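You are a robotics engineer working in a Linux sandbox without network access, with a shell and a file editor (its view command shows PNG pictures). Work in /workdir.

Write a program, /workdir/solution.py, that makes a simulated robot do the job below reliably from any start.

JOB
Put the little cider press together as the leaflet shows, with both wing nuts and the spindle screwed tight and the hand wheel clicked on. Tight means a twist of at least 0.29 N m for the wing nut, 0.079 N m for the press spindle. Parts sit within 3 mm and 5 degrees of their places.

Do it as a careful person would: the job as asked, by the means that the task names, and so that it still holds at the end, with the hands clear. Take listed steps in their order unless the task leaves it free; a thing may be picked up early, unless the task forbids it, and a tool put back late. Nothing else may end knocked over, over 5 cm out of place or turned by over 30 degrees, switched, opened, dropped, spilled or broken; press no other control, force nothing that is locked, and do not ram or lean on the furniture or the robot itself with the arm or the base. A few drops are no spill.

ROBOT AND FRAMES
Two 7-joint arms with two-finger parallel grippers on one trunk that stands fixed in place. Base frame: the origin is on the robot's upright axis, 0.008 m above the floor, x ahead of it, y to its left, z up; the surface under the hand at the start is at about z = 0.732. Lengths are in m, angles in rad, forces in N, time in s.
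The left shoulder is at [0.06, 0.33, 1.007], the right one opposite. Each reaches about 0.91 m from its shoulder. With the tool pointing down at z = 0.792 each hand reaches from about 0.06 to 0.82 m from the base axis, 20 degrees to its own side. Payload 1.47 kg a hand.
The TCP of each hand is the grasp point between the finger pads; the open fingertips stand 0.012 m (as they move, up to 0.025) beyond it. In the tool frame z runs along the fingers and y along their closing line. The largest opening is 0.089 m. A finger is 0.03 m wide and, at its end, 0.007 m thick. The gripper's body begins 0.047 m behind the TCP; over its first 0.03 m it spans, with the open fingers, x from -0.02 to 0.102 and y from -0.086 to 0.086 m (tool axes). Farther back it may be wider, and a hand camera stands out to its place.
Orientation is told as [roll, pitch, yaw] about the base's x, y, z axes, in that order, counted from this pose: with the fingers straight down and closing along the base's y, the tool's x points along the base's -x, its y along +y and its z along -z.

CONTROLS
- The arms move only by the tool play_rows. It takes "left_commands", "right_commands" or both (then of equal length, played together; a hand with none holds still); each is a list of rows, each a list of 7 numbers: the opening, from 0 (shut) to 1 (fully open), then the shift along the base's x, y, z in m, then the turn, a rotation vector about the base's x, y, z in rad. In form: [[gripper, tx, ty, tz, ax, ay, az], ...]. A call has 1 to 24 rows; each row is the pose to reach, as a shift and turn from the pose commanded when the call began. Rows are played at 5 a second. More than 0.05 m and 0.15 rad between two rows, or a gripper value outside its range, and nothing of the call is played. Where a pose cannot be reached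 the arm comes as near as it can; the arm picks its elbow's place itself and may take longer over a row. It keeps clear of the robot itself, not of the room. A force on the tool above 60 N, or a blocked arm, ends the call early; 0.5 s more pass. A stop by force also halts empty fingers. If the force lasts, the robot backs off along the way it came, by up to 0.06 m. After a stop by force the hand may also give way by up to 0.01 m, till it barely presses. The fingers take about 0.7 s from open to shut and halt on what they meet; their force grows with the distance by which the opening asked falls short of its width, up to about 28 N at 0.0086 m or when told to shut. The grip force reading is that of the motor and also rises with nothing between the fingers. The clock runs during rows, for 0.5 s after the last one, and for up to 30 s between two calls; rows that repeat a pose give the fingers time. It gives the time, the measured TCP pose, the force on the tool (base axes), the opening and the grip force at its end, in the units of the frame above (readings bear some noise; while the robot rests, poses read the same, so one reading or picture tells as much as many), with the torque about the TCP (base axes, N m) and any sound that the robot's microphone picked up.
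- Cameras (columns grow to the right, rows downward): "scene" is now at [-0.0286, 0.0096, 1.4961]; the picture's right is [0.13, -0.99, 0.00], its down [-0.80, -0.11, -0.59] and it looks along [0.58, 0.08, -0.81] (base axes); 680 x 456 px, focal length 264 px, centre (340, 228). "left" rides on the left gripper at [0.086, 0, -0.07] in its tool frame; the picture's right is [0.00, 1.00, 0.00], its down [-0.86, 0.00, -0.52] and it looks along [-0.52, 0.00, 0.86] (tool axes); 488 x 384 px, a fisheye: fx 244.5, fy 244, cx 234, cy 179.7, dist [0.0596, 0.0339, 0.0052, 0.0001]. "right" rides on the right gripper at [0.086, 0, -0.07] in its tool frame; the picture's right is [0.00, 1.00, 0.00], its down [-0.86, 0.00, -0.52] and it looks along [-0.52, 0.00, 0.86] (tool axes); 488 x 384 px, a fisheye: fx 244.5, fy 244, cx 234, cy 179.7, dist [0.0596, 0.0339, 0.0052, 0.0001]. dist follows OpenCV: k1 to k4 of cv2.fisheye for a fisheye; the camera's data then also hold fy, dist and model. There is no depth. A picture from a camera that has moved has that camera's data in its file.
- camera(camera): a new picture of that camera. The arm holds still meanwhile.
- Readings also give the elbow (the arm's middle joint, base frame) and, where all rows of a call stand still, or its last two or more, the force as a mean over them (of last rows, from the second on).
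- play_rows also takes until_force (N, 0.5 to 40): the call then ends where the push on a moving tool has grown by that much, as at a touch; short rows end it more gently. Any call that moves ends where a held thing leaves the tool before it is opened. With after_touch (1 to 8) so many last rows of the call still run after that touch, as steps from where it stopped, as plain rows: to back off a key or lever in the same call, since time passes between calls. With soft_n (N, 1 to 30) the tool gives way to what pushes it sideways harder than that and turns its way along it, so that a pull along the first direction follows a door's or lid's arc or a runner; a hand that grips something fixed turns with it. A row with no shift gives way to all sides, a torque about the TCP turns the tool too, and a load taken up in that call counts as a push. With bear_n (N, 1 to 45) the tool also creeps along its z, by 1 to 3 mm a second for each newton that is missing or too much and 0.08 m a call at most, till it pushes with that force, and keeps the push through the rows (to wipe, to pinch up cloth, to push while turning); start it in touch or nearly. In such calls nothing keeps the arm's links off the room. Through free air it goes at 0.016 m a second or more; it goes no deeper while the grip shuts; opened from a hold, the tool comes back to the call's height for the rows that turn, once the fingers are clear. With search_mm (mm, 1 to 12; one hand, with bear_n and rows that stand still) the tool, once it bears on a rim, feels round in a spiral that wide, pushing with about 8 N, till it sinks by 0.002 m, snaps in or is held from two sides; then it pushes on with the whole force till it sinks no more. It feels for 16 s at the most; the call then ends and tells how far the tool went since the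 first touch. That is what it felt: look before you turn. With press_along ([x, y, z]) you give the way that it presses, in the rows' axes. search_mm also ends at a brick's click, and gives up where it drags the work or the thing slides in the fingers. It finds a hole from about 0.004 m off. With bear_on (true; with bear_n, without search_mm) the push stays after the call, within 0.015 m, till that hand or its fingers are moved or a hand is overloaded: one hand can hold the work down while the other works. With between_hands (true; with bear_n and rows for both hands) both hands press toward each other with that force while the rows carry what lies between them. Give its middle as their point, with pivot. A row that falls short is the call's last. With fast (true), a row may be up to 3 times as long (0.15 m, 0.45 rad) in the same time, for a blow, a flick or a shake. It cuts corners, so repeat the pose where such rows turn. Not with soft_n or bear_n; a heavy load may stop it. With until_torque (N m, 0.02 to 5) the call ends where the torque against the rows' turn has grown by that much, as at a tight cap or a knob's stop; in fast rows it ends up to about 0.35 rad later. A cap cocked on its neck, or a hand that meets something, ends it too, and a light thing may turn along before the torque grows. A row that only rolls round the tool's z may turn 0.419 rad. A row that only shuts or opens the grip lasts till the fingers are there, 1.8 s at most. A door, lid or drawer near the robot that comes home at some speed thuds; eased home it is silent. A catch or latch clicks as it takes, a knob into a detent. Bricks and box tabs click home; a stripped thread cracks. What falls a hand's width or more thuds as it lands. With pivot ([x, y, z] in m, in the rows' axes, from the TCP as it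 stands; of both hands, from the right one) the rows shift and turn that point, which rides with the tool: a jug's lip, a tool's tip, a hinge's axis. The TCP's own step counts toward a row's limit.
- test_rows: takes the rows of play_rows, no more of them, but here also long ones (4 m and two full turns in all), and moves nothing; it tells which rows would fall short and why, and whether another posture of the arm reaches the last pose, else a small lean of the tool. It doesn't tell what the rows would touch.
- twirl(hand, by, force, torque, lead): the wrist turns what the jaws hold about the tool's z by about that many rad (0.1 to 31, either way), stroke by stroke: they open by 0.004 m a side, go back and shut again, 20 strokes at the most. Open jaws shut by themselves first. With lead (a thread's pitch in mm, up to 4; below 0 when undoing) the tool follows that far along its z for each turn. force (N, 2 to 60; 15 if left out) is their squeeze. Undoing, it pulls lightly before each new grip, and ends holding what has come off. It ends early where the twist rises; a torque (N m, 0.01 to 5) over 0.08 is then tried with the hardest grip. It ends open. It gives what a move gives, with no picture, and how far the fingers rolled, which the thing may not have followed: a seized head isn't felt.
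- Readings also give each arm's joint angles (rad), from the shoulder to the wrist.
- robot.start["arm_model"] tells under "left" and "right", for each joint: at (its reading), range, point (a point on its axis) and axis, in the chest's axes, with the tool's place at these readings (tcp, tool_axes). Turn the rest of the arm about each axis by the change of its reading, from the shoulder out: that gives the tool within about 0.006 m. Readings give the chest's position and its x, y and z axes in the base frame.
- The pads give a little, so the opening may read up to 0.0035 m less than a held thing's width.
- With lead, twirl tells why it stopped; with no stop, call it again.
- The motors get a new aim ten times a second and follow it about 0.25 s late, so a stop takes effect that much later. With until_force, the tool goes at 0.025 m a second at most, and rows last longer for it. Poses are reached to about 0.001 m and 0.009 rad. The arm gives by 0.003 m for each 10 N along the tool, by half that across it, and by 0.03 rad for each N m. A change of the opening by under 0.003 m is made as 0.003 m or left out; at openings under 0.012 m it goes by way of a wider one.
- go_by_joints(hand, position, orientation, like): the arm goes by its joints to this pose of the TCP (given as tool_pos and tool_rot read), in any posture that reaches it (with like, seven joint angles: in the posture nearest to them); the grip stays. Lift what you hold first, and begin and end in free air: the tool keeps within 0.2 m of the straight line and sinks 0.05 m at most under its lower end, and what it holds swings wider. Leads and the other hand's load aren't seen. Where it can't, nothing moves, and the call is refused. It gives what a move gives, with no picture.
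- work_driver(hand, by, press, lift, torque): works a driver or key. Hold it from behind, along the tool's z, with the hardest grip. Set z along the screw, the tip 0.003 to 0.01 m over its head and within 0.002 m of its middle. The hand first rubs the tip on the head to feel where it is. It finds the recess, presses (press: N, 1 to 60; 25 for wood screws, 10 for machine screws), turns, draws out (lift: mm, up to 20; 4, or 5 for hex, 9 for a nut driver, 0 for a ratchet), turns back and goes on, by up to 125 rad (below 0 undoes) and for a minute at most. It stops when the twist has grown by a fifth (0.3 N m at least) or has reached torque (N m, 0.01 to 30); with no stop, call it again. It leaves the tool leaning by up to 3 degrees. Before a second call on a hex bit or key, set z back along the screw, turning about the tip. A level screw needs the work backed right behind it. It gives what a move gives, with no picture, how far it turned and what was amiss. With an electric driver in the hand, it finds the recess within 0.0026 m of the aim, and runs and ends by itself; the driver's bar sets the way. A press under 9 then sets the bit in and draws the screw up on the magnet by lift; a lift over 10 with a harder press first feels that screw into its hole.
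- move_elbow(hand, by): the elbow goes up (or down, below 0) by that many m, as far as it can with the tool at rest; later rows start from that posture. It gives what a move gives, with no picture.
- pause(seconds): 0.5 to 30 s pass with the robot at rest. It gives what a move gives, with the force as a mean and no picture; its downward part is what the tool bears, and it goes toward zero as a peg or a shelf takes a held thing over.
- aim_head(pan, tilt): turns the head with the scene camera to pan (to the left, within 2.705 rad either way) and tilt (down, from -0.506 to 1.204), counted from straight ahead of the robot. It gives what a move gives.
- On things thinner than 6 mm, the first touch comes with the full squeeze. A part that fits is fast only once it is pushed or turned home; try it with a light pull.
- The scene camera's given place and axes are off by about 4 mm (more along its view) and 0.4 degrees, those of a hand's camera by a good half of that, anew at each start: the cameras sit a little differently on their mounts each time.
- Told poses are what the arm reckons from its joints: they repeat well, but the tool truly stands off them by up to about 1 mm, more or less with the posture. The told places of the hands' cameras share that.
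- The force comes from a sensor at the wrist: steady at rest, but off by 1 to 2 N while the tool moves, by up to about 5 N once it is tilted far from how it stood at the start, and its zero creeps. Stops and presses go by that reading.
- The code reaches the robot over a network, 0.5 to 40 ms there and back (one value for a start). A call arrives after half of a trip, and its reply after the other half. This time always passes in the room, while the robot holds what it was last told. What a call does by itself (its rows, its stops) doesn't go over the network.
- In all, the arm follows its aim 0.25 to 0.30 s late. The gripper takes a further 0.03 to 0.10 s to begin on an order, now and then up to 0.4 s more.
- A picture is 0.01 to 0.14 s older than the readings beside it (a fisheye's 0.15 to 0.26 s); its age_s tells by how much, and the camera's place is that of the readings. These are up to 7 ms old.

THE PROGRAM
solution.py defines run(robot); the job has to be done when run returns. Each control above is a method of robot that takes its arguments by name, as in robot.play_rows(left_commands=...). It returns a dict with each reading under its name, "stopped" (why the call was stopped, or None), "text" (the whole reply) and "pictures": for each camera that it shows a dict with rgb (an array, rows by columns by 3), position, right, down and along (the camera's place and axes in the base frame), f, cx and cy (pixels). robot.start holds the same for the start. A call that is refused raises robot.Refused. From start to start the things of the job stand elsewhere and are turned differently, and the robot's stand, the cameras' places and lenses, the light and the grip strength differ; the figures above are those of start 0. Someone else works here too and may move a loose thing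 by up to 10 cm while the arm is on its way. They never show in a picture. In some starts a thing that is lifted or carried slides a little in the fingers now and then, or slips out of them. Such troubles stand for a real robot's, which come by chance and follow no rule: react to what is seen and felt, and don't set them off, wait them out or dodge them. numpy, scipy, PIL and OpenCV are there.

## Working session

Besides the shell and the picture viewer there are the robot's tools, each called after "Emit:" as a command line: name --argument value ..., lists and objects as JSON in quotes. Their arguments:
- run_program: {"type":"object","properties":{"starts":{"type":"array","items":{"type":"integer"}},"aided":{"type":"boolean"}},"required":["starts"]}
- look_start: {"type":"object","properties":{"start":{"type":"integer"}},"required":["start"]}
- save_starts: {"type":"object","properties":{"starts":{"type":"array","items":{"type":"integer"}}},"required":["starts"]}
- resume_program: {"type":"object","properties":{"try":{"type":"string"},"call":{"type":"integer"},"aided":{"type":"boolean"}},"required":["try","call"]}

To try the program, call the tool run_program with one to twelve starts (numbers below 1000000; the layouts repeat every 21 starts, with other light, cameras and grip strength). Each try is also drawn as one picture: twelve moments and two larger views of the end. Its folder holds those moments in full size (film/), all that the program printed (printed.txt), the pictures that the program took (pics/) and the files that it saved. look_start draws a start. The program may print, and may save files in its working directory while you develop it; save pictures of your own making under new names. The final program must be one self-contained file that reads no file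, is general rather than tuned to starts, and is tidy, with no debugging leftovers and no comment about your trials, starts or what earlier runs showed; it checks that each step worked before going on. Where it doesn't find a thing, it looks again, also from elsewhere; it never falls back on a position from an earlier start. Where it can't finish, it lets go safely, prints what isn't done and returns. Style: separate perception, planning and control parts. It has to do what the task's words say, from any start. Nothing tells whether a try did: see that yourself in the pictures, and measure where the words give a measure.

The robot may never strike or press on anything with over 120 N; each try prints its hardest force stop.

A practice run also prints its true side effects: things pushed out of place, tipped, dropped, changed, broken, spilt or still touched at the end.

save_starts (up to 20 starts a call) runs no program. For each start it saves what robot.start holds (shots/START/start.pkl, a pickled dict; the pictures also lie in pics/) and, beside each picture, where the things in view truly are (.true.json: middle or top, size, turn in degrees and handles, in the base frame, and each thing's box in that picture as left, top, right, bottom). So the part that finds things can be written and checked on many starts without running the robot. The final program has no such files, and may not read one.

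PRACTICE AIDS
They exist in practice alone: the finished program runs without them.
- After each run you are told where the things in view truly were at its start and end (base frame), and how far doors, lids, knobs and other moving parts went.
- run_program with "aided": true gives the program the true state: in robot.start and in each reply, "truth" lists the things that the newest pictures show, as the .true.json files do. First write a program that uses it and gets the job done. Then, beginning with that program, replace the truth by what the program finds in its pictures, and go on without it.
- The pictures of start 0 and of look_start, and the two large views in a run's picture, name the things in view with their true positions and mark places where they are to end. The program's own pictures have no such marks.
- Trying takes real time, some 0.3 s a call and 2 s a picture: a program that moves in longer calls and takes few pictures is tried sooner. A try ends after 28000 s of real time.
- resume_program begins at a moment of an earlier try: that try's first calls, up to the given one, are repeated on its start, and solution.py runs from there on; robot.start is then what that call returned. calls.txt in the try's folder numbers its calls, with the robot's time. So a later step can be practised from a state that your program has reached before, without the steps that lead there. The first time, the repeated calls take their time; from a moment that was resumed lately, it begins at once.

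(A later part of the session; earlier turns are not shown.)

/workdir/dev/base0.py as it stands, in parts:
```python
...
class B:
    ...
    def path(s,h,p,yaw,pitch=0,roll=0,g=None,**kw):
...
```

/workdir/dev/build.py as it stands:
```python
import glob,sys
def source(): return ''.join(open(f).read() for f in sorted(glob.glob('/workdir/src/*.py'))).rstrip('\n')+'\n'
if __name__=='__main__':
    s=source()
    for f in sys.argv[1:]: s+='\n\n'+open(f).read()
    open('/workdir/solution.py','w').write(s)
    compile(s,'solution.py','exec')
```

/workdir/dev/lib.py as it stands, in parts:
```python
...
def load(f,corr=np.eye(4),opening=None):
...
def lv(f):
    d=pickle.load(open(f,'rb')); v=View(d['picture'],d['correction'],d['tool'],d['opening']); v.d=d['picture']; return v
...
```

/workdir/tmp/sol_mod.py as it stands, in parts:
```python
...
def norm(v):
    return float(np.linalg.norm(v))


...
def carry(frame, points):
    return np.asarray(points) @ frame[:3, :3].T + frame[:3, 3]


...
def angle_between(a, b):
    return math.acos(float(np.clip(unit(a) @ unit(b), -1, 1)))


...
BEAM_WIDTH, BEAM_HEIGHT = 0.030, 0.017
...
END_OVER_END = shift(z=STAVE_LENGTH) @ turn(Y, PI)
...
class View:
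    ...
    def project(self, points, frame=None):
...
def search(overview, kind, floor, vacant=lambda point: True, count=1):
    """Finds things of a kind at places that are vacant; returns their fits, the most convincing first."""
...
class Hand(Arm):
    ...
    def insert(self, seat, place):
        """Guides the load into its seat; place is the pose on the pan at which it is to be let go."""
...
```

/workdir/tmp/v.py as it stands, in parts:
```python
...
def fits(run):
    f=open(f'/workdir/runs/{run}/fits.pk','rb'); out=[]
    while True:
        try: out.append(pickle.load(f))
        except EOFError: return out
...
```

```bash
cd /workdir && sed -n 215,244p runs/041_start121/printed.txt | cut -c1-220; sed -n 296,325p runs/041_start121/printed.txt | cut -c1-200; grep -n "BEAM" src/30_models.py
```

```text
== #509 mounting the beam t=987 real=941
   fit_closely beam v0511r v0513r sup 0.84 n 440 at [ 467.2 -176.   742.8] d [ 0.7 -0.9  2.1] [0.  0.  0.1]
   fit_resting beam v0517r sup 0.88 n 175 at [ 467.5 -175.3  742.6] d [ 0.3  0.7 -0.2] [0. 0. 0.]
   #519 lower 5N left -0.3 dxy [-0.2 -0.1] F [-0.1  0.5 -0.5]
   #520 shut 30.0 F [-0.4  0.4 -0.4] tilt 9
   #521 r ! stopped in row 3 (right hand): the held thing left the tool; the commanded pose is now the measured one
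Trouble: the beam has slipped out of the fingers.
== #522 mounting the beam t=1012 real=958
   hunt beam v0525r 0.76 [ 468. -175.  750.] t1 0.48 [ 472. -181.  751.] t89 0.36 [ 484. -129.  748.] t109
   hunt beam v0533r 0.78 [ 468. -175.  749.] t4
   fit_closely beam v0533r v0535r v0538r sup 0.79 n 757 at [ 465.7 -175.   743.2] d [-2.4  0.3  2.8] [ 3.   9.  -0.2]
   fit_resting beam v0542r sup 0.87 n 160 at [ 466.5 -174.5  742.8] d [ 0.8  0.5 -0.3] [-0.1 -0.4 -0. ]
   #544 lower 5N left -0.2 dxy [-0.2 -0.4] F [ 0.1  0.1 -0.3]
   #545 shut 31.2 F [ 0.1  0.1 -0.2] tilt 6
   #547 r ! heard: thud
   #547 r ! stopped in row 5 (right hand): the held thing left the tool; the commanded pose is now the measured one
Trouble: the beam has slipped out of the fingers.
== #548 mounting the beam t=1065 real=1004
   hunt beam v0551r 0.80 [ 494. -181.  750.] t2 0.61 [ 491. -179.  749.] t30 0.38 [542. -88. 751.] t8
   hunt beam v0559r 0.85 [ 495. -182.  751.] t1
   fit_closely beam v0559r v0561r v0564r sup 0.81 n 692 at [ 494.3 -181.7  742.8] d [-0.2 -0.   0. ] [-0.   0.   0.1]
   fit_resting beam v0569r sup 0.87 n 156 at [ 494.5 -181.5  742.9] d [0.2 0.3 0.1] [-0. -0. -0.]
   #571 lower 5N left 0.2 dxy [-0.5 -0.8] F [-0.6 -0.1 -0.3]
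   #573 shut 30.0 F [-1.2  0.1  1. ] tilt 1
   fit_held  v0576r sup 0.68 n 106 at [-0.4 -0.2 25.1] d [-0.  -0.1  0. ] [-0.  -0.2 -0.1]
   fit_press  v0576r sup 0.66 n 737 at [440.9  76.7 742.2] d [-0.6 -0.1  0.2] [ 0.   0.  -0.1]
   #581 lower 5N left -1.1 dxy [0.1 0.5] F [-0.1  0.  -3. ]
   #585 elbow r 0.02
   fit_press  v0588r v0590r sup 0.65 n 2128 at [441.8  76.8 741.9] d [ 0.8  0.2 -0.1] [0.  0.  0.1]
   fit_seated  v0588r v0590r sup 0.77 n 411 at [440.8  77.1 922.7] d [-1.   0.3 -1.2] [0.  1.  0.1]
== #862 mounting the spindle t=1736 real=2042
   #874 elbow r -0.02
   fit_closely spindle v0866r v0878r sup 0.51 n 354 at [759.9  -7.5 755.9] d [ 0.5 -0.8  1.4] [-1.6 -1.4  0.1]
   #881 elbow r 0.15
   fit_resting spindle v0887l sup 0.51 n 174 at [760.5  -6.9 756. ] d [0.6 0.6 0.1] [ 0.4  0.3 -0.1]
   #890 lower 5N left -0.2 dxy [-0.1 -0.3] F [-0.9  0.1  0.9]
   #891 shut 28.8 F [-1.4 -0.2  1.4] tilt 26
   fit_held  v0897l sup 0.60 n 130 at [-18.5   0.   17.3] d [ 0.8  0.1 -0.1] [ 0.   2.9 -0.2]
   fit_press  v0897l sup 0.90 n 30 at [443.4  78.3 741.6] d [ 2.5  1.1 -0.4] [0.  0.  0.1]
   #899 lower 5N left -2.8 dxy [-1.3 -0.1] F [-4.1  1.4 -0.5]
   #906 elbow l 0.02
   fit_press  v0909l v0912l sup 0.54 n 2491 at [442.2  77.2 742.4] d [-1.2 -1.1  0.5] [0. 0. 0.]
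   fit_seated  v0909l v0912l sup 0.59 n 234 at [442.1  78.4 941.7] d [-0.2  1.1 -8.7] [ 0.4 -0.2  0.4]
   leans 0:-5 11:0 5:0 6:1 1:2 10:-0 4:0 7:-2 2:0 9:-2 3:-1 8:-0 | true []
Trouble: the spindle does not sit in its place.
== #912 mounting the spindle t=1839 real=2132
   fit_closely spindle v0914l v0917l sup 0.58 n 215 at [442.1  78.  940.3] d [ 0.1 -0.4 -1.4] [ 1.  -1.7 -0. ]
   fit_resting spindle v0920l sup 0.51 n 107 at [442.4  78.4 939.5] d [ 0.3  0.4 -0.8] [0.4 1.2 0.1]
   #922 lower 5N left 0.2 dxy [ 0.5 -0.3] F [-0.6  0.4  0.5]
   #923 shut 28.8 F [-0.5  0.3  1.1] tilt 0
   fit_held  v0928l sup 0.44 n 119 at [-1.4  0.  29.5] d [-1.4  0.1  0.3] [ 0.   0.4 -0. ]
   #929 lower 4N left 2.3 dxy [ 0.  -0.5] F [-0.3  0.5  0.9]
   #931 set down at [480.  360.  772.9]
   fit_closely spindle v0935l v0937l sup 0.50 n 266 at [480.8 358.8 775.9] d [ 0.8 -0.7  3. ] [ 1.3 -2.5 -0. ]
   fit_resting spindle v0941l sup 0.43 n 152 at [480.5 358.9 775.5] d [-0.4  0.1 -0.4] [-1.  -0.8 -0.1]
   #943 lower 5N left 0.5 dxy [ 0.3 -0.2] F [-0.4  0.5  1. ]
   #944 shut 28.8 F [-0.7  0.1  0.8] tilt 0
   fit_held  v0947l sup 0.38 n 119 at [ 0.1  0.3 21.2] d [-0.3  0.4  0.2] [-0.  -0.2  0. ]
   fit_press  v0947l sup 0.52 n 1205 at [442.   77.5 741.1] d [-0.2  0.2 -0.9] [ 0.   0.  -0.1]
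   #951 lower 5N left -4.3 dxy [-0.1  0.2] F [-0.2  1.   1.1]
94:    shape = Shape(4 * MM).prism(rectangle(0.24, BEAM_WIDTH), 0, BEAM_HEIGHT)
96:    shape.circle(0.0063, BEAM_HEIGHT)
97:    return shape.circle(0.0048, BEAM_HEIGHT, -POST_OFFSET).circle(0.0048, BEAM_HEIGHT, POST_OFFSET)
122:BEAM_WIDTH, BEAM_HEIGHT = 0.030, 0.017
128:PAN, NUT, SPINDLE, BEAM, BOARD = pan_shape(), nut_shape(), spindle_shape(), beam_shape(), board_shape()
```

```bash
cd /workdir && cat tmp/v.py; cat dev/lib.py; python3 tmp/v.py 041_start121:v0517r:beam 041_start121:v0569r:beam 041_start121:v0533r:beam 041_start121:v0559r:beam
```

```text
import sys; sys.path.insert(0,'/workdir/dev')
from lib import *
SH={k:v.shape for k,v in KINDS.items()}
def fits(run):
    f=open(f'/workdir/runs/{run}/fits.pk','rb'); out=[]
    while True:
        try: out.append(pickle.load(f))
        except EOFError: return out
if __name__=='__main__':
    ims=[]
    for a in sys.argv[1:]:
        run,tag,*rest=a.split(':'); v=lv(f'/workdir/runs/{run}/{tag}.pkl'); fs=[f for f in fits(run) if tag in f[1]]
        if rest and rest[0]=='full' or not fs: ims.append(cv2.resize((255*(v.d['rgb'][...,::-1]/255.)**.65).astype(np.uint8),None,fx=1,fy=1)); continue
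        f=fs[0]; name=f[2] or rest[0]; fr=v.tool@f[4] if f[0]=='fit_held' else f[4]
        ims.append(draw(v,SH[name],fr,420,int(rest[1]) if len(rest)>1 else 25))
    tile(ims,3,'/workdir/tmp/a.png')
import sys,pickle,glob,os,json,time; sys.path.insert(0,'/workdir/dev')
import build
open('/workdir/tmp/sol_mod.py','w').write(build.source()); sys.path.insert(0,'/workdir/tmp')
from sol_mod import *
from rect import tile
np.set_printoptions(precision=2,suppress=True,linewidth=170)
def rpy_pose(p,r): return pose(p,Rotation.from_euler('xyz',r).as_matrix()@np.diag([-1.,1,-1]))
NOM=pose((0.086,0,-0.07),np.array([[0,1,0],[-.8566,0,-.516],[-.516,0,.8566]]).T)
def load(f,corr=np.eye(4),opening=None):
    d=pickle.load(open(f,'rb')); r=d.get('read',{}); tool=None; op=None; h=None
    if d.get('model')=='fisheye':
        if 'left_tool_pos' in r:
            h='left' if norm(d['position']-np.array(r['left_tool_pos']))<.13 and abs(norm(d['position']-np.array(r['left_tool_pos']))-.111)<abs(norm(d['position']-np.array(r['right_tool_pos']))-.111) else 'right'
            tool=rpy_pose(r[h+'_tool_pos'],r[h+'_tool_rot']); op=r[h+'_grip_width']
        else:
            tool=View(d).frame@inverse(NOM); op=0.0888
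    v=View(d,corr,tool,op if opening is None else opening); v.d=d; v.hand=h; return v
def draw(v,shape,frame,sc=3,pad=12,gam=.65,box=None,extra=()):
    P=shape.seen_from(carry(inverse(frame),v.eye)); ok=~shape.hides(P,carry(inverse(frame),v.eye)); W=carry(frame,P); ok&=v.shows(W)
    uv=v.project(W[ok])
    H,Wd=v.rgb.shape[:2]
    if box is None: box=[int(max(0,uv[:,0].min()-pad)),int(max(0,uv[:,1].min()-pad)),int(min(Wd,uv[:,0].max()+pad)),int(min(H,uv[:,1].max()+pad))] if len(uv) else [0,0,Wd,H]
    im=(255*(v.d['rgb'][box[1]:box[3],box[0]:box[2],::-1]/255.)**gam).astype(np.uint8)
    if sc>20: sc=sc/max(im.shape[:2])
    im=cv2.resize(im,None,fx=sc,fy=sc,interpolation=cv2.INTER_CUBIC)
    for p in (uv-box[:2]+.5)*sc-.5: cv2.circle(im,(int(round(p[0]*8)),int(round(p[1]*8))),7,(0,255,0),-1,cv2.LINE_AA,3)
    return im
def bundle(views,model,x0,sig,reaches=(6,4,3,2,2,1.5,1.5),hand=True):
    """model(x)-> (shape, [frame per view], [camera correction per view]); same sample count for all x"""
    x=np.array(x0,float); sig=np.array(sig,float); free=np.nonzero(sig>0)[0]
    def pts(x):
        sh,fr,co=model(x); out=[]
        for i,(v,f,c) in enumerate(zip(views,fr,co)):
            s=sh[i] if isinstance(sh,list) else sh
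            cf=v.frame@c; e=carry(inverse(f),cf[:3,3]); P=s.seen_from(e); out.append((s,f,cf,e,P,v.project(carry(f,P),cf)))
        return out
    for reach in reaches:
        base=pts(x); obs=[]
        for v,(s,f,cf,e,P,uv) in zip(views,base):
            old=v.frame; v.frame=cf; W=carry(f,P); ok=~s.hides(P,e)
            t=v.tool
            if not hand: v.tool=None
            ok&=v.shows(W); v.tool=t
            obs.append((ok,*v.edges_near(W[ok],s.tangents[ok]@f[:3,:3].T,reach)) if ok.any() else (ok,np.zeros((0,2)),np.zeros((0,2)),np.zeros(0))); v.frame=old
        def res(b): return np.concatenate([np.sum((o[1]-bb[5][o[0]])*o[2],1) for o,bb in zip(obs,b)])
        r=res(base); w=np.concatenate([o[3] for o in obs]); J=np.zeros((len(r),len(free)))
        for k,j in enumerate(free):
            y=x.copy(); y[j]+=1e-5; J[:,k]=(r-res(pts(y)))/1e-5
        d=np.zeros(len(free))
        for it in range(6):
            e=r-J@d; ww=w/(1+(e/max(.4,reach/5))**2)*.5
            H=J.T@(J*ww[:,None])+np.diag(1/sig[free]**2); d=np.linalg.solve(H,J.T@(ww*r)-(x-x0)[free]/sig[free]**2)
        x[free]+=d
    e=r-J@d; sd=np.zeros(len(x)); sd[free]=np.sqrt(np.diag(np.linalg.inv(H)))
    return x,sd,(np.mean(w*(abs(e)<1)),np.sqrt(np.average(np.minimum(e*e,1),weights=w)))
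def tw(x): return nudged(np.eye(4),np.asarray(x))
def truth(v,name): return [t for t in v.d['truth'] if t['name']==name]
def true_pan(v):
    t=truth(v,'press pan')[0]; a=np.radians(t['yaw']); return flat(np.array([*t['centre'][:2],t['foot_top_z'][0]])+0.0115*bearing(a+PI/2),a)

def mount_fix(vs):
    m=np.mean([inverse(u.tool)@u.frame for u in vs],0); m=pose(m[:3,3],Rotation.from_matrix(m[:3,:3]).as_matrix())
    for v in vs: v.tool=v.frame@inverse(m)
_C={}
def corr(st,hn):
    f='/workdir/tmp/corr.pkl'
    if not _C and os.path.exists(f): _C.update(pickle.load(open(f,'rb')))
    if (st,hn) not in _C:
        vs=[load(f'/workdir/runs/007_start{st}/{hn}{n}.pkl') for n in range(6)]; mount_fix(vs)
        _C[st,hn]=calibrate(vs[2:],true_pan(vs[0]))[0]; pickle.dump(_C,open(f,'wb'))
    return _C[st,hn]
def sv(st,n): return load(f'/workdir/runs/007_start{st}/{n}.pkl',corr(st,n[0]) if n!='scene' else np.eye(4))
def rays(v,uv):
    from cam import Cam
    c=Cam(v.d); c.p=v.eye; c.R=v.frame[:3,:3]; return c
def lv(f):
    d=pickle.load(open(f,'rb')); v=View(d['picture'],d['correction'],d['tool'],d['opening']); v.d=d['picture']; return v
def true_rack(v):
    s=truth(v,'oak stave'); P=np.array([t['centre'] for t in s]); assert len(P)==12
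    c=P.mean(0); u=np.linalg.svd(P[:,:2]-c[:2])[2][0]; return flat([c[0],c[1],c[2]-.06],heading(u))
def state(path):
    s=pickle.load(open('/workdir/runs/'+path,'rb')); L=Layout(); L.table,L.pan=s['layout'][:2]
    mk=lambda n,f: Thing(KINDS[n],f,RACK if n=='rack' else None)
    L.mounted=[mk(*t[:2]) for t in s['layout'][2]]; L.things=[mk(*t[:2]) for t in s['layout'][3]]
    for p in L.mounted: p.seat = min((s for s in SEATS if s.name == p.name), key=lambda s: norm(s.frame[:3, 3] - p.position))
    return L,{h:Kinematics(s['start'],h) for h in ('left','right')},s
```

View /workdir/tmp/a.png

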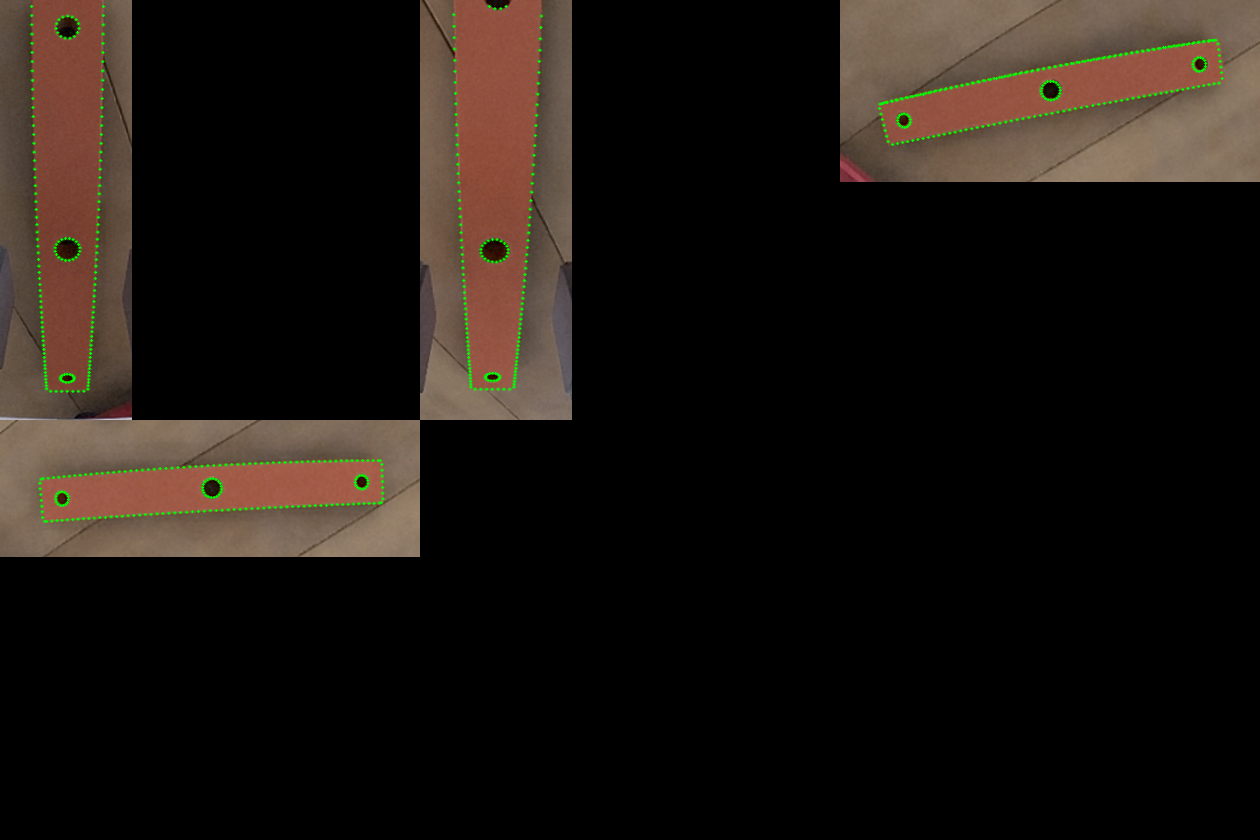

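```bash
cd /workdir && cat > tmp/t37.py <<'E'
import sys; sys.path.insert(0,'/workdir/dev'); sys.path.insert(0,'/workdir/tmp')
from lib import *
from v import fits
run='041_start121'; rows=[]
for tags in (('v0511r','v0513r','v0517r','v0535r','v0538r','v0542r'),('v0559r','v0561r','v0564r','v0569r','v0588r','v0590r')):
    ims=[]
    for tag in tags:
        v=lv(f'/workdir/runs/{run}/{tag}.pkl'); f=[f for f in fits(run) if tag in f[1] and f[0] in('fit_closely','fit_resting','fit_seated')][0]
        u=v.project(carry(f[4],[(0,0,BEAM_HEIGHT)]))[0].round().astype(int)
        im=v.d['rgb'][u[1]-18:u[1]+18,u[0]-18:u[0]+18,::-1]
        ims.append(cv2.resize((255*np.clip(im/160.,0,1)**.5).astype(np.uint8),None,fx=5,fy=5,interpolation=cv2.INTER_CUBIC))
        T=pickle.load(open(f'/workdir/runs/{run}/{tag}.pkl','rb'))['truth']; print(tag,[t for t in T if 'crossbar' in t['name']][:1] if tag in('v0511r','v0559r') else [t['tilt'] for t in T if 'crossbar' in t['name']])
    rows.append(np.hstack(ims))
cv2.imwrite('/workdir/tmp/a.png',np.vstack(rows))
E
python3 tmp/t37.py
```

```text
v0511r []
v0513r []
v0517r []
v0535r []
v0538r []
v0542r []
v0559r []
v0561r []
v0564r []
v0569r []
v0588r []
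v0590r []
```

View /workdir/tmp/a.png

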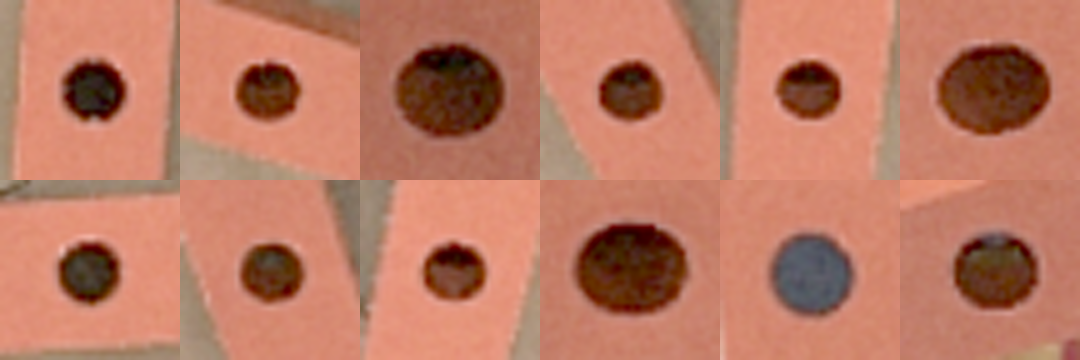

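```bash
cd /workdir && for k in plate stave hoop ram beam nut spindle wheel; do n=0; s=0; t=0; for f in runs/0{19,2?,3?,4?}_*/printed.txt; do a=$(grep -c "fit_resting $k" $f); b=$(grep -B1 "Trouble: the $k has slipped" $f | grep -c "left the tool"); c=$(grep -B2 "Trouble: the $k has slipped" $f | grep -c "thud"); n=$((n+a)); s=$((s+b)); t=$((t+c)); done; echo $k picks $n slips $s thud $t; done; cat tmp/t31.py | head -20; python3 tmp/t31.py 2>/dev/null | tail -32
```

```text
plate picks 121 slips 3 thud 2
stave picks 688 slips 6 thud 29
hoop picks 77 slips 2 thud 0
ram picks 117 slips 0 thud 0
beam picks 104 slips 5 thud 5
nut picks 270 slips 9 thud 8
spindle picks 139 slips 3 thud 4
wheel picks 113 slips 2 thud 3
import glob,re,collections
rows=[]; tot=collections.Counter(); sl=collections.Counter()
for r in sorted(glob.glob('/workdir/runs/0[23]*')):
    if int(r.split('/')[-1][:3])<26: continue
    try: L=open(r+'/printed.txt').read().split('\n')
    except: continue
    step=''
    for i,l in enumerate(L):
        if l.startswith('=='): step=l
        m=re.search(r'#(\d+) shut ([\d.]+) .*tilt (\d+)',l)
        if m and 'mounting' in step:
            name=step.split('mounting the ')[1].split()[0]
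            out='ok'
            for k in L[i+1:]:
                if k.startswith('==') or ' shut ' in k: break
                if 'DROP' in k: out='drop'; break
                if 'slipped' in k: out='SLIP'; break
                if 'did not get' in k: out='miss'; break
                if 'set down' in k: out='down'; break
            tot[name]+=1; sl[name]+=out=='SLIP'
stave 032_start36 363
plate 032_start38 95
wheel 032_start38 1027
beam 032_start40 512
stave 032_start44 143
stave 034_start42 381
hoop 035_start39 597
spindle 035_start50 772
stave 035_start52 348
beam 036_start52 437
stave 037_start55 525
beam 037_start55 678
stave 037_start58 206
spindle 037_start59 1001
spindle 037_start59 1069
spindle 037_start59 1106
plate 037_start65 84
plate 037_start65 111
Counter({'stave': 389, 'nut': 104, 'beam': 46, 'plate': 39, 'spindle': 35, 'hoop': 26, 'ram': 23, 'wheel': 23}) Counter({'nut': 9, 'stave': 6, 'spindle': 4, 'plate': 3, 'beam': 3, 'hoop': 1, 'wheel': 1, 'ram': 0})
0.0/0:miss 0.0/0:miss 11.9/9 12.0/9:down 12.0/17:drop 12.0/18:SLIP@036_39#260 12.0/18:down 12.0/18:down 12.3/0 16.0/17:down 17.2/34:down 18.0/18:down 18.4/0:down 22.4/8 22.6/8:down 22.8/0 22.8/9:SLIP@037_65#861 22.8/9 22.8/17:down 22.8/25:down 43.1/26:down 43.2/34:SLIP@035_49#514 43.2/34:drop 44.8/0:SLIP@036_49#203 44.8/0:SLIP@036_49#280 44.8/0:SLIP@037_58#713 44.8/0:down 44.8/0:down 44.8/0 44.8/0 44.8/0 44.8/0 44.8/0 44.8/0 44.9/0:SLIP@036_39#332 44.9/0:SLIP@037_65#919 44.9/0:down 44.9/0:down 44.9/0:down 44.9/0:down 44.9/0:down 44.9/0:down 44.9/0:down 44.9/0:down 44.9/0 44.9/0 44.9/0 44.9/0 45.1/0:down 45.2/0:down 45.5/0 45.5/0 45.5/0 45.5/8 45.5/17 45.6/0:drop 45.6/0 45.6/0 45.6/0 45.6/0 45.6/8 45.6/17:down 45.6/17 45.6/17 45.6/17 45.6/17 45.8/26 45.9/8 45.9/9 45.9/9 45.9/17 45.9/17 45.9/26 45.9/34:down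 45.9/34 46.0/0:down 46.0/0 46.0/0 46.0/0 46.0/0 46.0/0 46.0/8:down 46.0/8:down 46.0/8:down 46.0/8 46.0/9:SLIP@037_65#954 46.0/9:drop 46.0/9 46.0/17:down 46.0/17 46.0/17 46.0/17 46.0/18:down 46.0/18 46.0/25 46.0/26:down 46.0/26 46.0/26 46.0/26 46.0/26 46.0/43:down 46.1/0 46.1/9:down 46.1/17
```

```bash
cd /workdir && for r in 116 119 125; do echo "--- $r"; grep -B7 -A22 "Trouble" runs/041_start$r/printed.txt | grep -v "fit_press\|leans\|elbow" | cut -c1-170; done
```

```text
--- 116
   fit_held  v0367l sup 0.23 n 71 at [ 33.1  -0.3 101.6] d [-1.6  0.4  2.3] [-0.1 -0.9  0.6]
   fit_held  v0367l sup 0.24 n 76 at [49.3 -0.8 95.7] d [ 0.8 -0.1  2.2] [-0.  -0.8 -0.1]
   fit_held  v0367l sup 0.20 n 74 at [61.8 -0.8 86.8] d [ 0.5 -0.1  1.2] [-0.   0.3 -0. ]
   fit_held  v0367l sup 0.22 n 71 at [73.5 -1.5 77.4] d [ 0.7 -0.8  1.5] [-0.  -0.4 -0.5]
   fit_held  v0367l sup 0.19 n 72 at [82.  -1.6 69.7] d [-0.7 -0.9  5. ] [-0.  -2.  -0.6]
   fit_held  v0367l sup 0.20 n 70 at [88.7 -1.8 56.2] d [-2.1 -1.   4.2] [-0.  -1.6 -0.6]
Trouble: the stave has turned in the fingers.
   fit_held  v0372l sup 0.11 n 36 at [-93.9  -3.3  46.6] d [-0.6  0.1 -1.3] [-0.  -0.5 -0.1]
   fit_held  v0372l sup 0.40 n 15 at [-62.6  -3.4 -63.2] d [ 2.2 -0.  -1.5] [ 0.  -1.4  0. ]
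   fit_held  v0372l sup 0.32 n 10 at [-77.5  -3.3 -48.4] d [-2.2  0.1  2.6] [ 0.   2.1 -0.1]
   fit_held  v0372l sup 0.41 n 9 at [-85.8  -3.3 -36.3] d [-1.6  0.1  2.5] [ 0.   2.  -0.1]
   fit_held  v0372l sup 0.38 n 14 at [-93.5  -3.4 -19.3] d [-2.3 -0.   6.2] [-0.   4.5  0. ]
   fit_held  v0372l sup 0.40 n 16 at [-95.8  -3.5 -14. ] d [ 0.2 -0.1 -2.7] [-0.  -1.8  0.1]
   fit_held  v0372l sup 0.22 n 20 at [-96.9  -3.1   3.2] d [ 1.8  0.3 -0.3] [ 0.  -1.4 -0.2]
   fit_held  v0372l sup 0.16 n 33 at [-99.4  -2.7  16.8] d [-0.2  0.7 -1.7] [ 0.  -0.6 -0.4]
   fit_held  v0372l sup 0.18 n 47 at [-97.1  -1.9  39.5] d [0.2 1.5 6.1] [-0.   3.4 -0.9]
   fit_held  v0372l sup 0.17 n 47 at [-95.   -1.8  42.3] d [-1.7  1.6 -5.6] [-0.  -2.9 -1. ]
   fit_held  v0372l sup 0.00 n 6 at [-87.2  -3.4  61.6] d [ 0. -0.  0.] [-0. -0.  0.]
   fit_held  v0372l sup 0.00 n 6 at [-79.1  -3.4  74.2] d [ 0. -0. -0.] [0. 0. 0.]
   fit_held  v0372l sup 0.20 n 32 at [-69.7  -3.4  85. ] d [-0.5  0.  -0.6] [ 0.  -0.2  0. ]
   fit_held  v0372l sup 0.25 n 42 at [-53.5  -4.3  97. ] d [ 4.2 -0.9  1.8] [0.1 2.7 0.7]
   fit_held  v0372l sup 0.29 n 55 at [-17.5  -2.4 112.7] d [27.4  1.   9.6] [-0.2 16.6 -0.8]
   fit_held  v0372l sup 0.27 n 55 at [-15.6  -2.6 112.6] d [15.5  0.8  3.7] [-0.2  9.  -0.4]
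   fit_held  v0372l sup 0.27 n 56 at [-15.3  -2.8 112.9] d [1.2 0.7 0.3] [-0.2  0.7 -0.1]
   fit_held  v0372l sup 0.17 n 61 at [ -2.2  -2.7 115.2] d [-0.7  0.7  1. ] [-0.2 -0.1  0.6]
   #373 lower 4N left -7.4 dxy [0.2 0.6] F [0.2 0.  0.1]
   #375 set down at [420.  420.  749.6]
== #375 mounting the stave t=735 real=734
--- 119
   fit_held  v0331l sup 0.19 n 73 at [43.7 -1.  95.3] d [-0.  -0.3  2.4] [-0.  -0.7 -0.3]
   fit_held  v0331l sup 0.18 n 72 at [55.9 -1.4 84.9] d [-0.8 -0.7 -0.5] [-0.   0.2 -0.6]
   fit_held  v0331l sup 0.20 n 69 at [68.2 -2.  74.8] d [-0.2 -1.3 -1.2] [-0.   0.3 -0.9]
   fit_held  v0331l sup 0.20 n 69 at [78.4 -2.5 63.2] d [-0.2 -1.8 -1.9] [-0.   0.8 -1.2]
   fit_held  v0331l sup 0.25 n 67 at [84.9 -2.7 50.8] d [-2.1 -2.  -1.9] [-0.   0.4 -1.2]
   fit_held  v0331l sup 0.15 n 66 at [93.6 -1.7 37.3] d [ 0.  -1.  -1.9] [-0.   0.9 -0.6]
Trouble: the stave has turned in the fingers.
   fit_held  v0337l sup 0.07 n 46 at [-91.6  -0.3  45.3] d [-1.6  0.  -0.8] [-0.   0.8 -0. ]
   fit_held  v0337l sup 0.07 n 26 at [-62.9  -0.4 -60. ] d [-0.5 -0.1 -0.3] [ 0.  -0.   0.1]
   fit_held  v0337l sup 0.13 n 20 at [-72.4  -0.4 -49.4] d [ 0.3 -0.  -0. ] [ 0.  -0.2  0. ]
   fit_held  v0337l sup 0.07 n 18 at [-83.5  -0.3 -37.3] d [-2.3 -0.   0.4] [-0.   1.3  0. ]
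   fit_held  v0337l sup 0.06 n 16 at [-89.1  -0.3 -25.7] d [-1.2 -0.  -0.9] [-0.   0.1  0. ]
   fit_held  v0337l sup 0.15 n 18 at [-93.2  -0.3 -13.3] d [-0.6 -0.  -2.3] [-0.  -1.1  0. ]
   fit_held  v0337l sup 0.09 n 26 at [-93.8  -0.3   3.4] d [1.4 0.  0.2] [ 0.  -0.9 -0. ]
   fit_held  v0337l sup 0.02 n 42 at [-95.9  -0.3  17. ] d [-0.3 -0.  -0.8] [-0.  -0.3  0. ]
   fit_held  v0337l sup 0.02 n 44 at [-93.8  -0.3  32.3] d [0.1 0.  0.2] [ 0.  0. -0.]
   fit_held  v0337l sup 0.08 n 46 at [-91.5  -0.3  45.6] d [-1.5  0.  -0.5] [ 0.  1. -0.]
   fit_held  v0337l sup 0.00 n 6 at [-84.1  -0.3  59.4] d [ 0. -0.  0.] [ 0.  0. -0.]
   fit_held  v0337l sup 0.84 n 30 at [-79.1  -0.2  68.2] d [-2.8  0.1 -3.4] [ 0.  -1.4 -0.1]
   fit_held  v0337l sup 0.14 n 36 at [-68.9  -0.7  80.4] d [-2.2 -0.4 -2.1] [ 0.  -1.   0.3]
   fit_held  v0337l sup 0.08 n 40 at [-56.   -0.3  91.4] d [-0.4  0.  -0.4] [-0.   0.1 -0. ]
   fit_held  v0337l sup 0.46 n 57 at [ -4.2  -0.7 107.3] d [39.  -0.4  7.9] [ 0.1 21.2  0.3]
   fit_held  v0337l sup 0.48 n 55 at [ -4.2  -0.6 108.2] d [25.7 -0.3  3.1] [ 0.1 13.5  0.1]
   fit_held  v0337l sup 0.48 n 55 at [ -4.1  -0.6 108.5] d [11.8 -0.3 -0.2] [ 0.1  5.3 -0. ]
   fit_held  v0337l sup 0.47 n 57 at [ -2.3  -0.5 108.2] d [-1.  -0.2 -2. ] [ 0.1 -2.5 -0.2]
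   #338 lower 4N left -7.7 dxy [-0.  0.] F [-0.6  0.2 -0.2]
   #340 set down at [480.  420.  732.8]
== #340 mounting the stave t=710 real=735
   fit_closely stave v0343l v0345l sup 0.13 n 180 at [481.5 414.2 732.9] d [ 1.7 -5.8  0.1] [-0.   0.  -3.3]
--- 125
   fit_seated  v0283l v0285l sup 0.63 n 265 at [552.5 -38.1 760.3] d [ 0.2  0.3 -1.2] [ 0.1  0.2 -0.6]
== #285 mounting the stave t=562 real=610
   fit_resting stave v0287l sup 0.53 n 79 at [744.6 366.4 741.4] d [ 0.7 -0.8 -0.1] [0. 0. 0.]
   #289 lower 5N left -0.8 dxy [0.2 0.2] F [-0.2 -0.5 -0.2]
   #290 shut 9.9 F [-0.3 -0.4 -0.1] tilt 0
   #292 l ! stopped in row 4 (left hand): the held thing left the tool; the commanded pose is now the measured one
Trouble: the stave has slipped out of the fingers.
== #293 mounting the stave t=577 real=620
   hunt stave v0296l 0.57 [745. 364. 794.] t3 0.33 [742. 349. 807.] t29 0.19 [622. 431. 754.] t37
   hunt stave v0308l 0.53 [744. 364. 794.] t2
   fit_closely stave v0308l v0310l v0312l sup 0.61 n 281 at [743.1 365.5 741.1] d [-1.3  2.8 -3.2] [ 1.6  0.8 -3.5]
   fit_resting stave v0314l sup 0.62 n 77 at [743.2 365.4 741.1] d [ 0.1 -0.1 -0. ] [-0.   0.  -0.8]
   #316 lower 5N left -0.0 dxy [ 0.4 -0.3] F [-0.4 -0.2 -0.5]
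   #317 shut 9.9 F [-0.3 -0.3 -0.3] tilt 5
   fit_held  v0322l sup 0.39 n 81 at [ -0.8   0.1 102.8] d [ 0.8 -0.1 -0.5] [ 0.   0.2 -0. ]
   #326 lower 5N left -0.4 dxy [0.6 0.1] F [-0.5 -0.3  0. ]
   fit_seated  v0331l v0333l sup 0.47 n 216 at [444.9  31.5 760.8] d [-0.5  0.1 -1.1] [-0.1  0.2  0.4]
== #333 mounting the stave t=652 real=686
   fit_resting stave v0335l sup 0.61 n 80 at [743.1 239.8 741.4] d [ 0.8 -1.4 -0.1] [0.  0.  0.4]
   #337 lower 5N left 0.5 dxy [ 0.2 -0.2] F [-0.3 -0.4  0. ]
   #338 shut 9.9 F [-0.2 -0.3 -0.4] tilt 6
   fit_held  v0343l sup 0.39 n 51 at [-18.4   0.2 104.6] d [ 0.2 -0.3  1.2] [ 0.1 -0.6  0. ]
   #345 lower 5N left 1.6 dxy [ 0.  -0.3] F [-0.3 -0.2 -0.4]
```

```bash
cd /workdir && grep "v0367l" runs/041_start116/printed.txt | awk '{print $4,$6}' | tr '\n' ';'; echo; grep "v0331l" runs/041_start119/printed.txt | awk '{print $4,$6}' | tr '\n' ';'; echo; sed -n '/^def fit_held/,/^def fit_press/p' src/*.py; cat src/45_fit.py; python3 tmp/v.py 041_start116:v0367l:full 041_start119:v0331l:full 041_start119:v0337l:full
```

```text
0.19 55;0.62 36;0.49 44;0.04 40;0.00 6;0.00 6;0.15 47;0.23 49;0.28 56;0.23 55;0.21 59;0.29 61;0.23 71;0.24 76;0.20 74;0.22 71;0.19 72;0.20 70;0.50 1311;
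0.26 59;0.50 39;0.63 33;0.00 6;0.05 35;0.09 44;0.11 48;0.11 48;0.16 56;0.26 59;0.16 61;0.28 63;0.19 73;0.18 72;0.20 69;0.20 69;0.25 67;0.15 66;0.49 1310;
def fit_held(view, shape, hold, slack=2 * MM):
    """Finds how a part sits between the pads; the fit's frame is its pose in the tool's axes.

    A part that is held by its rim may also sag.
    """
    pads, overhang = view.tool @ shift(z=fingertip(view.opening) - 0.01), abs(carry(hold, shape.middle)[1])
    spread = [slack, 0.3 * MM + 0.004 * overhang, slack, 0.004 + 0.3 * overhang, 20 * slack, 5 * slack]
    fit = fit_pose([view], shape, view.tool @ hold, spread, (8, 6, 4, 3, 2, 1.5), pads)
    fit.frame = inverse(view.tool) @ fit.frame
    return fit


def fit_swung(view, shape, hold):
    """Finds how a part sits that may have swung far about the line between the places where the pads touch it."""
    skin = carry(hold, shape.skin)
    reach = np.linalg.norm(skin[:, ::2] - (0, fingertip(view.opening) - 0.01), axis=1)
    pivot = pose(skin[np.argsort(0.05 * reach + np.abs(np.abs(skin[:, 1]) - view.opening / 2))[:12]].mean(0))
    return best_of(fit_held(view, shape, pivot @ turn(Y, angle) @ inverse(pivot) @ hold, 4 * MM)
                   for angle in np.arange(-1.2, 1.3, 0.15))


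def fit_press(views, shape, guess):
class Sighting:
    """The edges of one shape as they were found in one picture."""

    def __init__(self, view, shape, frame, camera, reach, own_hand=False):
        eye = carry(inverse(frame), camera[:3, 3])
        points = shape.seen_from(eye)
        looking = view.with_camera(camera)
        shown = ~shape.hides(points, eye) & looking.shows(carry(frame, points), behind_hand=own_hand)
        self.view, self.points = view, points[shown]
        self.pixels, self.across, self.weights = looking.edges_near(
            carry(frame, self.points), shape.tangents[shown] @ frame[:3, :3].T, reach)

    def misses(self, frame, camera):
        return np.sum((self.pixels - self.view.project(carry(frame, self.points), camera)) * self.across, 1)


def adjust(views, shapes, arrange, spread, reaches, own_hand=()):
    """Finds the unknowns that lay the shapes' edges onto those in the pictures.

    arrange(unknowns) gives a (shape pose, camera pose) for each view. The unknowns start at zero and
    are expected to stay within their spread. Returns them with the share of the edges that were
    confirmed and the number of edge points in sight.
    """
    spread = np.asarray(spread, float)
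    free = np.nonzero(spread > 0)[0]
    unknowns = np.zeros(len(spread))
    support, count = 0.0, 0
    for reach in reaches:
        sightings = [Sighting(view, shape, *places, reach, i in own_hand)
                     for i, (view, shape, places) in enumerate(zip(views, shapes, arrange(unknowns)))]

        def misses(values):
            return np.concatenate([seen.misses(*places) for seen, places in zip(sightings, arrange(values))])

        errors, weights = misses(unknowns), np.concatenate([seen.weights for seen in sightings])
        count = len(errors)
        if count < 8:
            return unknowns, 0.0, count
        slopes = np.stack([(errors - misses(unknowns + 1e-5 * np.eye(len(spread))[i])) / 1e-5 for i in free], 1)
        step, stiffness = np.zeros(len(free)), 1 / spread[free] ** 2
        for tolerance in np.array([3, 2, 1.4, 1, 1]) * max(0.45, reach / 5):
            trust = 0.5 * weights / (1 + ((errors - slopes @ step) / tolerance) ** 2)
            step = np.linalg.solve(slopes.T @ (slopes * trust[:, None]) + np.diag(stiffness),
                                   slopes.T @ (trust * errors) - stiffness * unknowns[free])
        unknowns[free] += step
        support = float(np.mean(weights * np.exp(-((errors - slopes @ step) / 0.9) ** 2)))
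    return unknowns, support, count


class Fit:
    """A pose found in pictures, with the share of the model's edges that the pictures confirm."""

    def __init__(self, frame, support, count):
        self.frame, self.support, self.count = frame, support, count
        self.score = support


def fit_pose(views, shape, guess, spread, reaches=(6, 4, 3, 2, 1.5), about=None):
    """Refines a pose; spread says how far it may shift along and turn about a frame's axes, by default its own."""
    about = guess if about is None else about
    local = inverse(about) @ guess

    def arrange(twist):
        frame = about @ nudged(np.eye(4), twist) @ local
        return [(frame, view.frame) for view in views]

    if not views:
        return Fit(guess, 0.0, 0)
    twist, support, count = adjust(views, [shape] * len(views), arrange, spread, reaches)
    return Fit(rigid(arrange(twist)[0][0]), support, count)


def calibrate(views, pan=None):
    """Finds how a hand camera really sits, from pictures of the open fingers and, if given, of the pan."""
    def arrange(values):
        cameras = [view.frame @ nudged(np.eye(4), values[:6]) for view in views]
        places = [(view.tool, camera) for view, camera in zip(views, cameras)]
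        if pan is not None:
            frame = nudged(pan, np.array([*values[6:9], 0, 0, values[9]]))
            places += [(moved(frame, slack), camera) for slack, camera in zip(values[10:].reshape(-1, 3), cameras)]
        return places

    spread, shapes = [3 * MM] * 3 + [0.004] * 3, [finger_outline(view.opening) for view in views]
    if pan is not None:
        spread += [6 * MM] * 3 + [0.03] + [0.35 * MM] * 3 * len(views)
        shapes += [PAN] * len(views)
    values, support, _ = adjust(views * 2, shapes, arrange, spread, (12, 9, 6, 4, 3, 2, 1.5), range(len(views)))
    return nudged(np.eye(4), values[:6]), support
```

View /workdir/tmp/a.png

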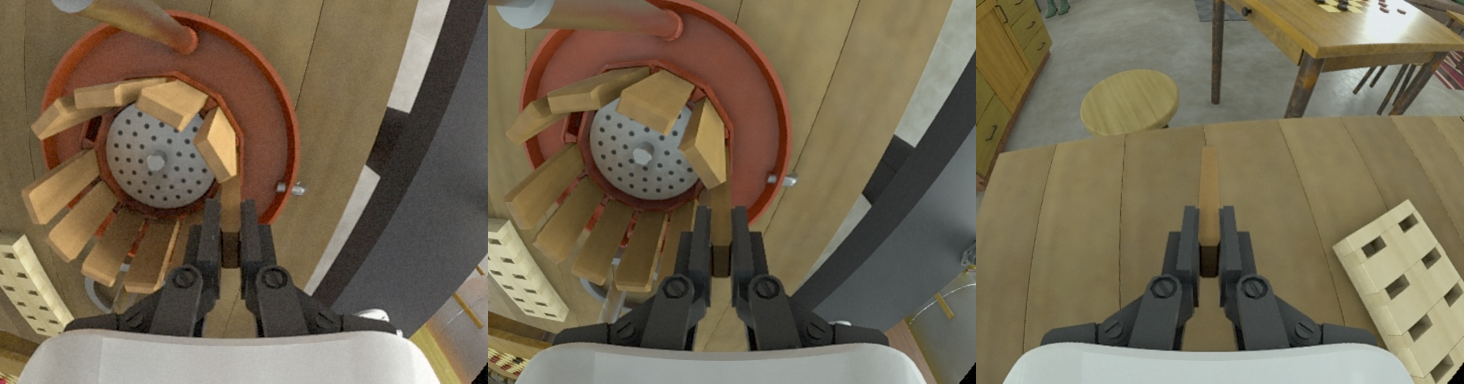

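```bash
cd /workdir && cat > tmp/t38.py <<'E'
import glob,re,collections
for r in sorted(glob.glob('/workdir/runs/0[34]*')):
    try: L=open(r+'/printed.txt').read().split('\n')
    except: continue
    G=collections.OrderedDict(); step=''
    for l in L:
        if l.startswith('=='): step=l.split(' t=')[0].split()[-1]
        m=re.search(r'fit_held +(v\w+) sup ([\d.]+) n (\d+)',l)
        if m: G.setdefault((m[1],step),[]).append((float(m[2]),int(m[3])))
    for (tag,step),g in G.items():
        if len(g)<18: continue
        k=max(range(1,18),key=lambda i:g[i][0]); N=max(n for s,n in g); k2=max(range(1,18),key=lambda i:g[i][0]*g[i][1])
        if g[k][0]>max(.46,g[0][0]+.2): print(r[-12:].strip('/'),tag,step,g[0],'-> %.2f'%(-1.35+.15*k),g[k],'N',N,'alt %.2f'%(-1.35+.15*k2),g[k2])
E
python3 tmp/t38.py
```

```text
036_start52 v0149r beam (0.31, 87) -> -0.15 (0.56, 76) N 103 alt -0.15 (0.56, 76)
037_start70 v0448l stave (0.3, 76) -> -1.05 (0.54, 72) N 108 alt -1.05 (0.54, 72)
037_start70 v0454l stave (0.34, 100) -> -0.00 (0.55, 79) N 100 alt -0.00 (0.55, 79)
041_start116 v0367l stave (0.19, 55) -> -1.20 (0.62, 36) N 76 alt -1.20 (0.62, 36)
041_start119 v0331l stave (0.26, 59) -> -1.05 (0.63, 33) N 73 alt -1.05 (0.63, 33)
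041_start119 v0337l stave (0.07, 46) -> 0.30 (0.84, 30) N 57 alt 1.20 (0.47, 57)
```

```bash
cd /workdir && cat > tmp/t39.py <<'E'
import sys,re; sys.path.insert(0,'/workdir/dev'); sys.path.insert(0,'/workdir/tmp')
from lib import *
from v import fits
for r in sorted(glob.glob('/workdir/runs/03[3-7]*')):
    run=r.split('/')[-1]
    try: L=open(r+'/printed.txt').read().split('\n'); F=fits(run)
    except: continue
    step=''; flips=set()
    for i,l in enumerate(L):
        if l.startswith('=='): step=l
        if 'leans' in l: flips|=set(re.findall(r'\((\d+), [\d.]+, 1[78]\d\)',l))
        if 'DROP' in l and 'stave' in step:
            p=np.array(re.search(r'\[(.*)\]',l)[1].split(),float)/1000
            tag=None; downs=0; res=None; hunts=0
            for k in L[i+1:]:
                if 'DROP' in k: break
                m=re.search(r'fit_closely stave (v\w+)',k)
                if m and not hunts: tag=m[1]
                if ' shut ' in k: hunts=1
                if 'set down' in k: downs+=1
                if 'leans' in k: res=set(re.findall(r'\((\d+), [\d.]+, 1[78]\d\)',k))-flips; break
            if tag is None or res is None: continue
            f=[f for f in F if f[0]=='fit_closely' and tag in f[1]][0][4]
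            if f[2,2]<0: f=f@END_OVER_END
            d0,d1=norm((f[:3,3]-p)[:2]),norm((carry(f,(0,0,.1))-p)[:2])
            print(run,tag,'h %.0f'%(p[2]*1000-740),'tilt %.0f z %.0f'%(np.degrees(angle_between(f[:3,2],Z)),f[2,3]*1000),'foot %.0f top %.0f'%(d0*1000,d1*1000),'downs',downs,'flipped' if res else 'right', 'HEUR','ok' if (d0<d1)!=bool(res) else 'wrong')
E
python3 tmp/t39.py; grep -h "fit_held" runs/041_*/printed.txt | awk '{print $6}' | sort -n | awk '{a[NR]=$1} END{print a[1],a[int(NR*.1)],a[int(NR*.3)],a[int(NR*.5)],a[NR]}'; grep -n "def best_of" -A4 src/*.py
```

```text
034_start35 v0244l h 223 tilt 88 z 743 foot 16 top 86 downs 0 flipped HEUR wrong
034_start35 v0307l h 143 tilt 89 z 739 foot 32 top 69 downs 0 right HEUR ok
037_start55 v0320l h 156 tilt 90 z 752 foot 76 top 171 downs 1 right HEUR ok
037_start55 v0440l h 156 tilt 90 z 752 foot 57 top 157 downs 1 flipped HEUR wrong
037_start58 v0446l h 152 tilt 90 z 746 foot 174 top 77 downs 2 right HEUR wrong
037_start59 v0163l h 158 tilt 90 z 800 foot 72 top 30 downs 2 right HEUR wrong
037_start59 v0293l h 238 tilt 73 z 753 foot 94 top 5 downs 1 flipped HEUR ok
037_start59 v0430l h 236 tilt 1 z 775 foot 46 top 47 downs 0 right HEUR ok
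037_start61 v0141l h 148 tilt 90 z 789 foot 63 top 46 downs 2 right HEUR wrong
037_start61 v0231l h 150 tilt 89 z 743 foot 144 top 61 downs 1 flipped HEUR ok
037_start61 v0330l h 149 tilt 89 z 752 foot 150 top 55 downs 1 flipped HEUR ok
037_start65 v0256l h 151 tilt 89 z 755 foot 155 top 107 downs 1 flipped HEUR ok
037_start65 v0386r h 152 tilt 60 z 745 foot 206 top 119 downs 1 flipped HEUR ok
037_start65 v0553l h 153 tilt 90 z 778 foot 149 top 57 downs 2 flipped HEUR ok
037_start65 v0675l h 153 tilt 89 z 745 foot 42 top 119 downs 2 flipped HEUR wrong
037_start70 v0233l h 152 tilt 90 z 776 foot 66 top 49 downs 2 flipped HEUR ok
037_start70 v0379l h 151 tilt 4 z 769 foot 52 top 47 downs 2 flipped HEUR ok
6 37 55 66 232
src/50_search.py:106:def best_of(fits):
src/50_search.py-107-    return max(fits, key=lambda fit: fit.support)
src/50_search.py-108-
src/50_search.py-109-
src/50_search.py-110-def fit_closely(views, kind, guess, floor, surroundings):
```

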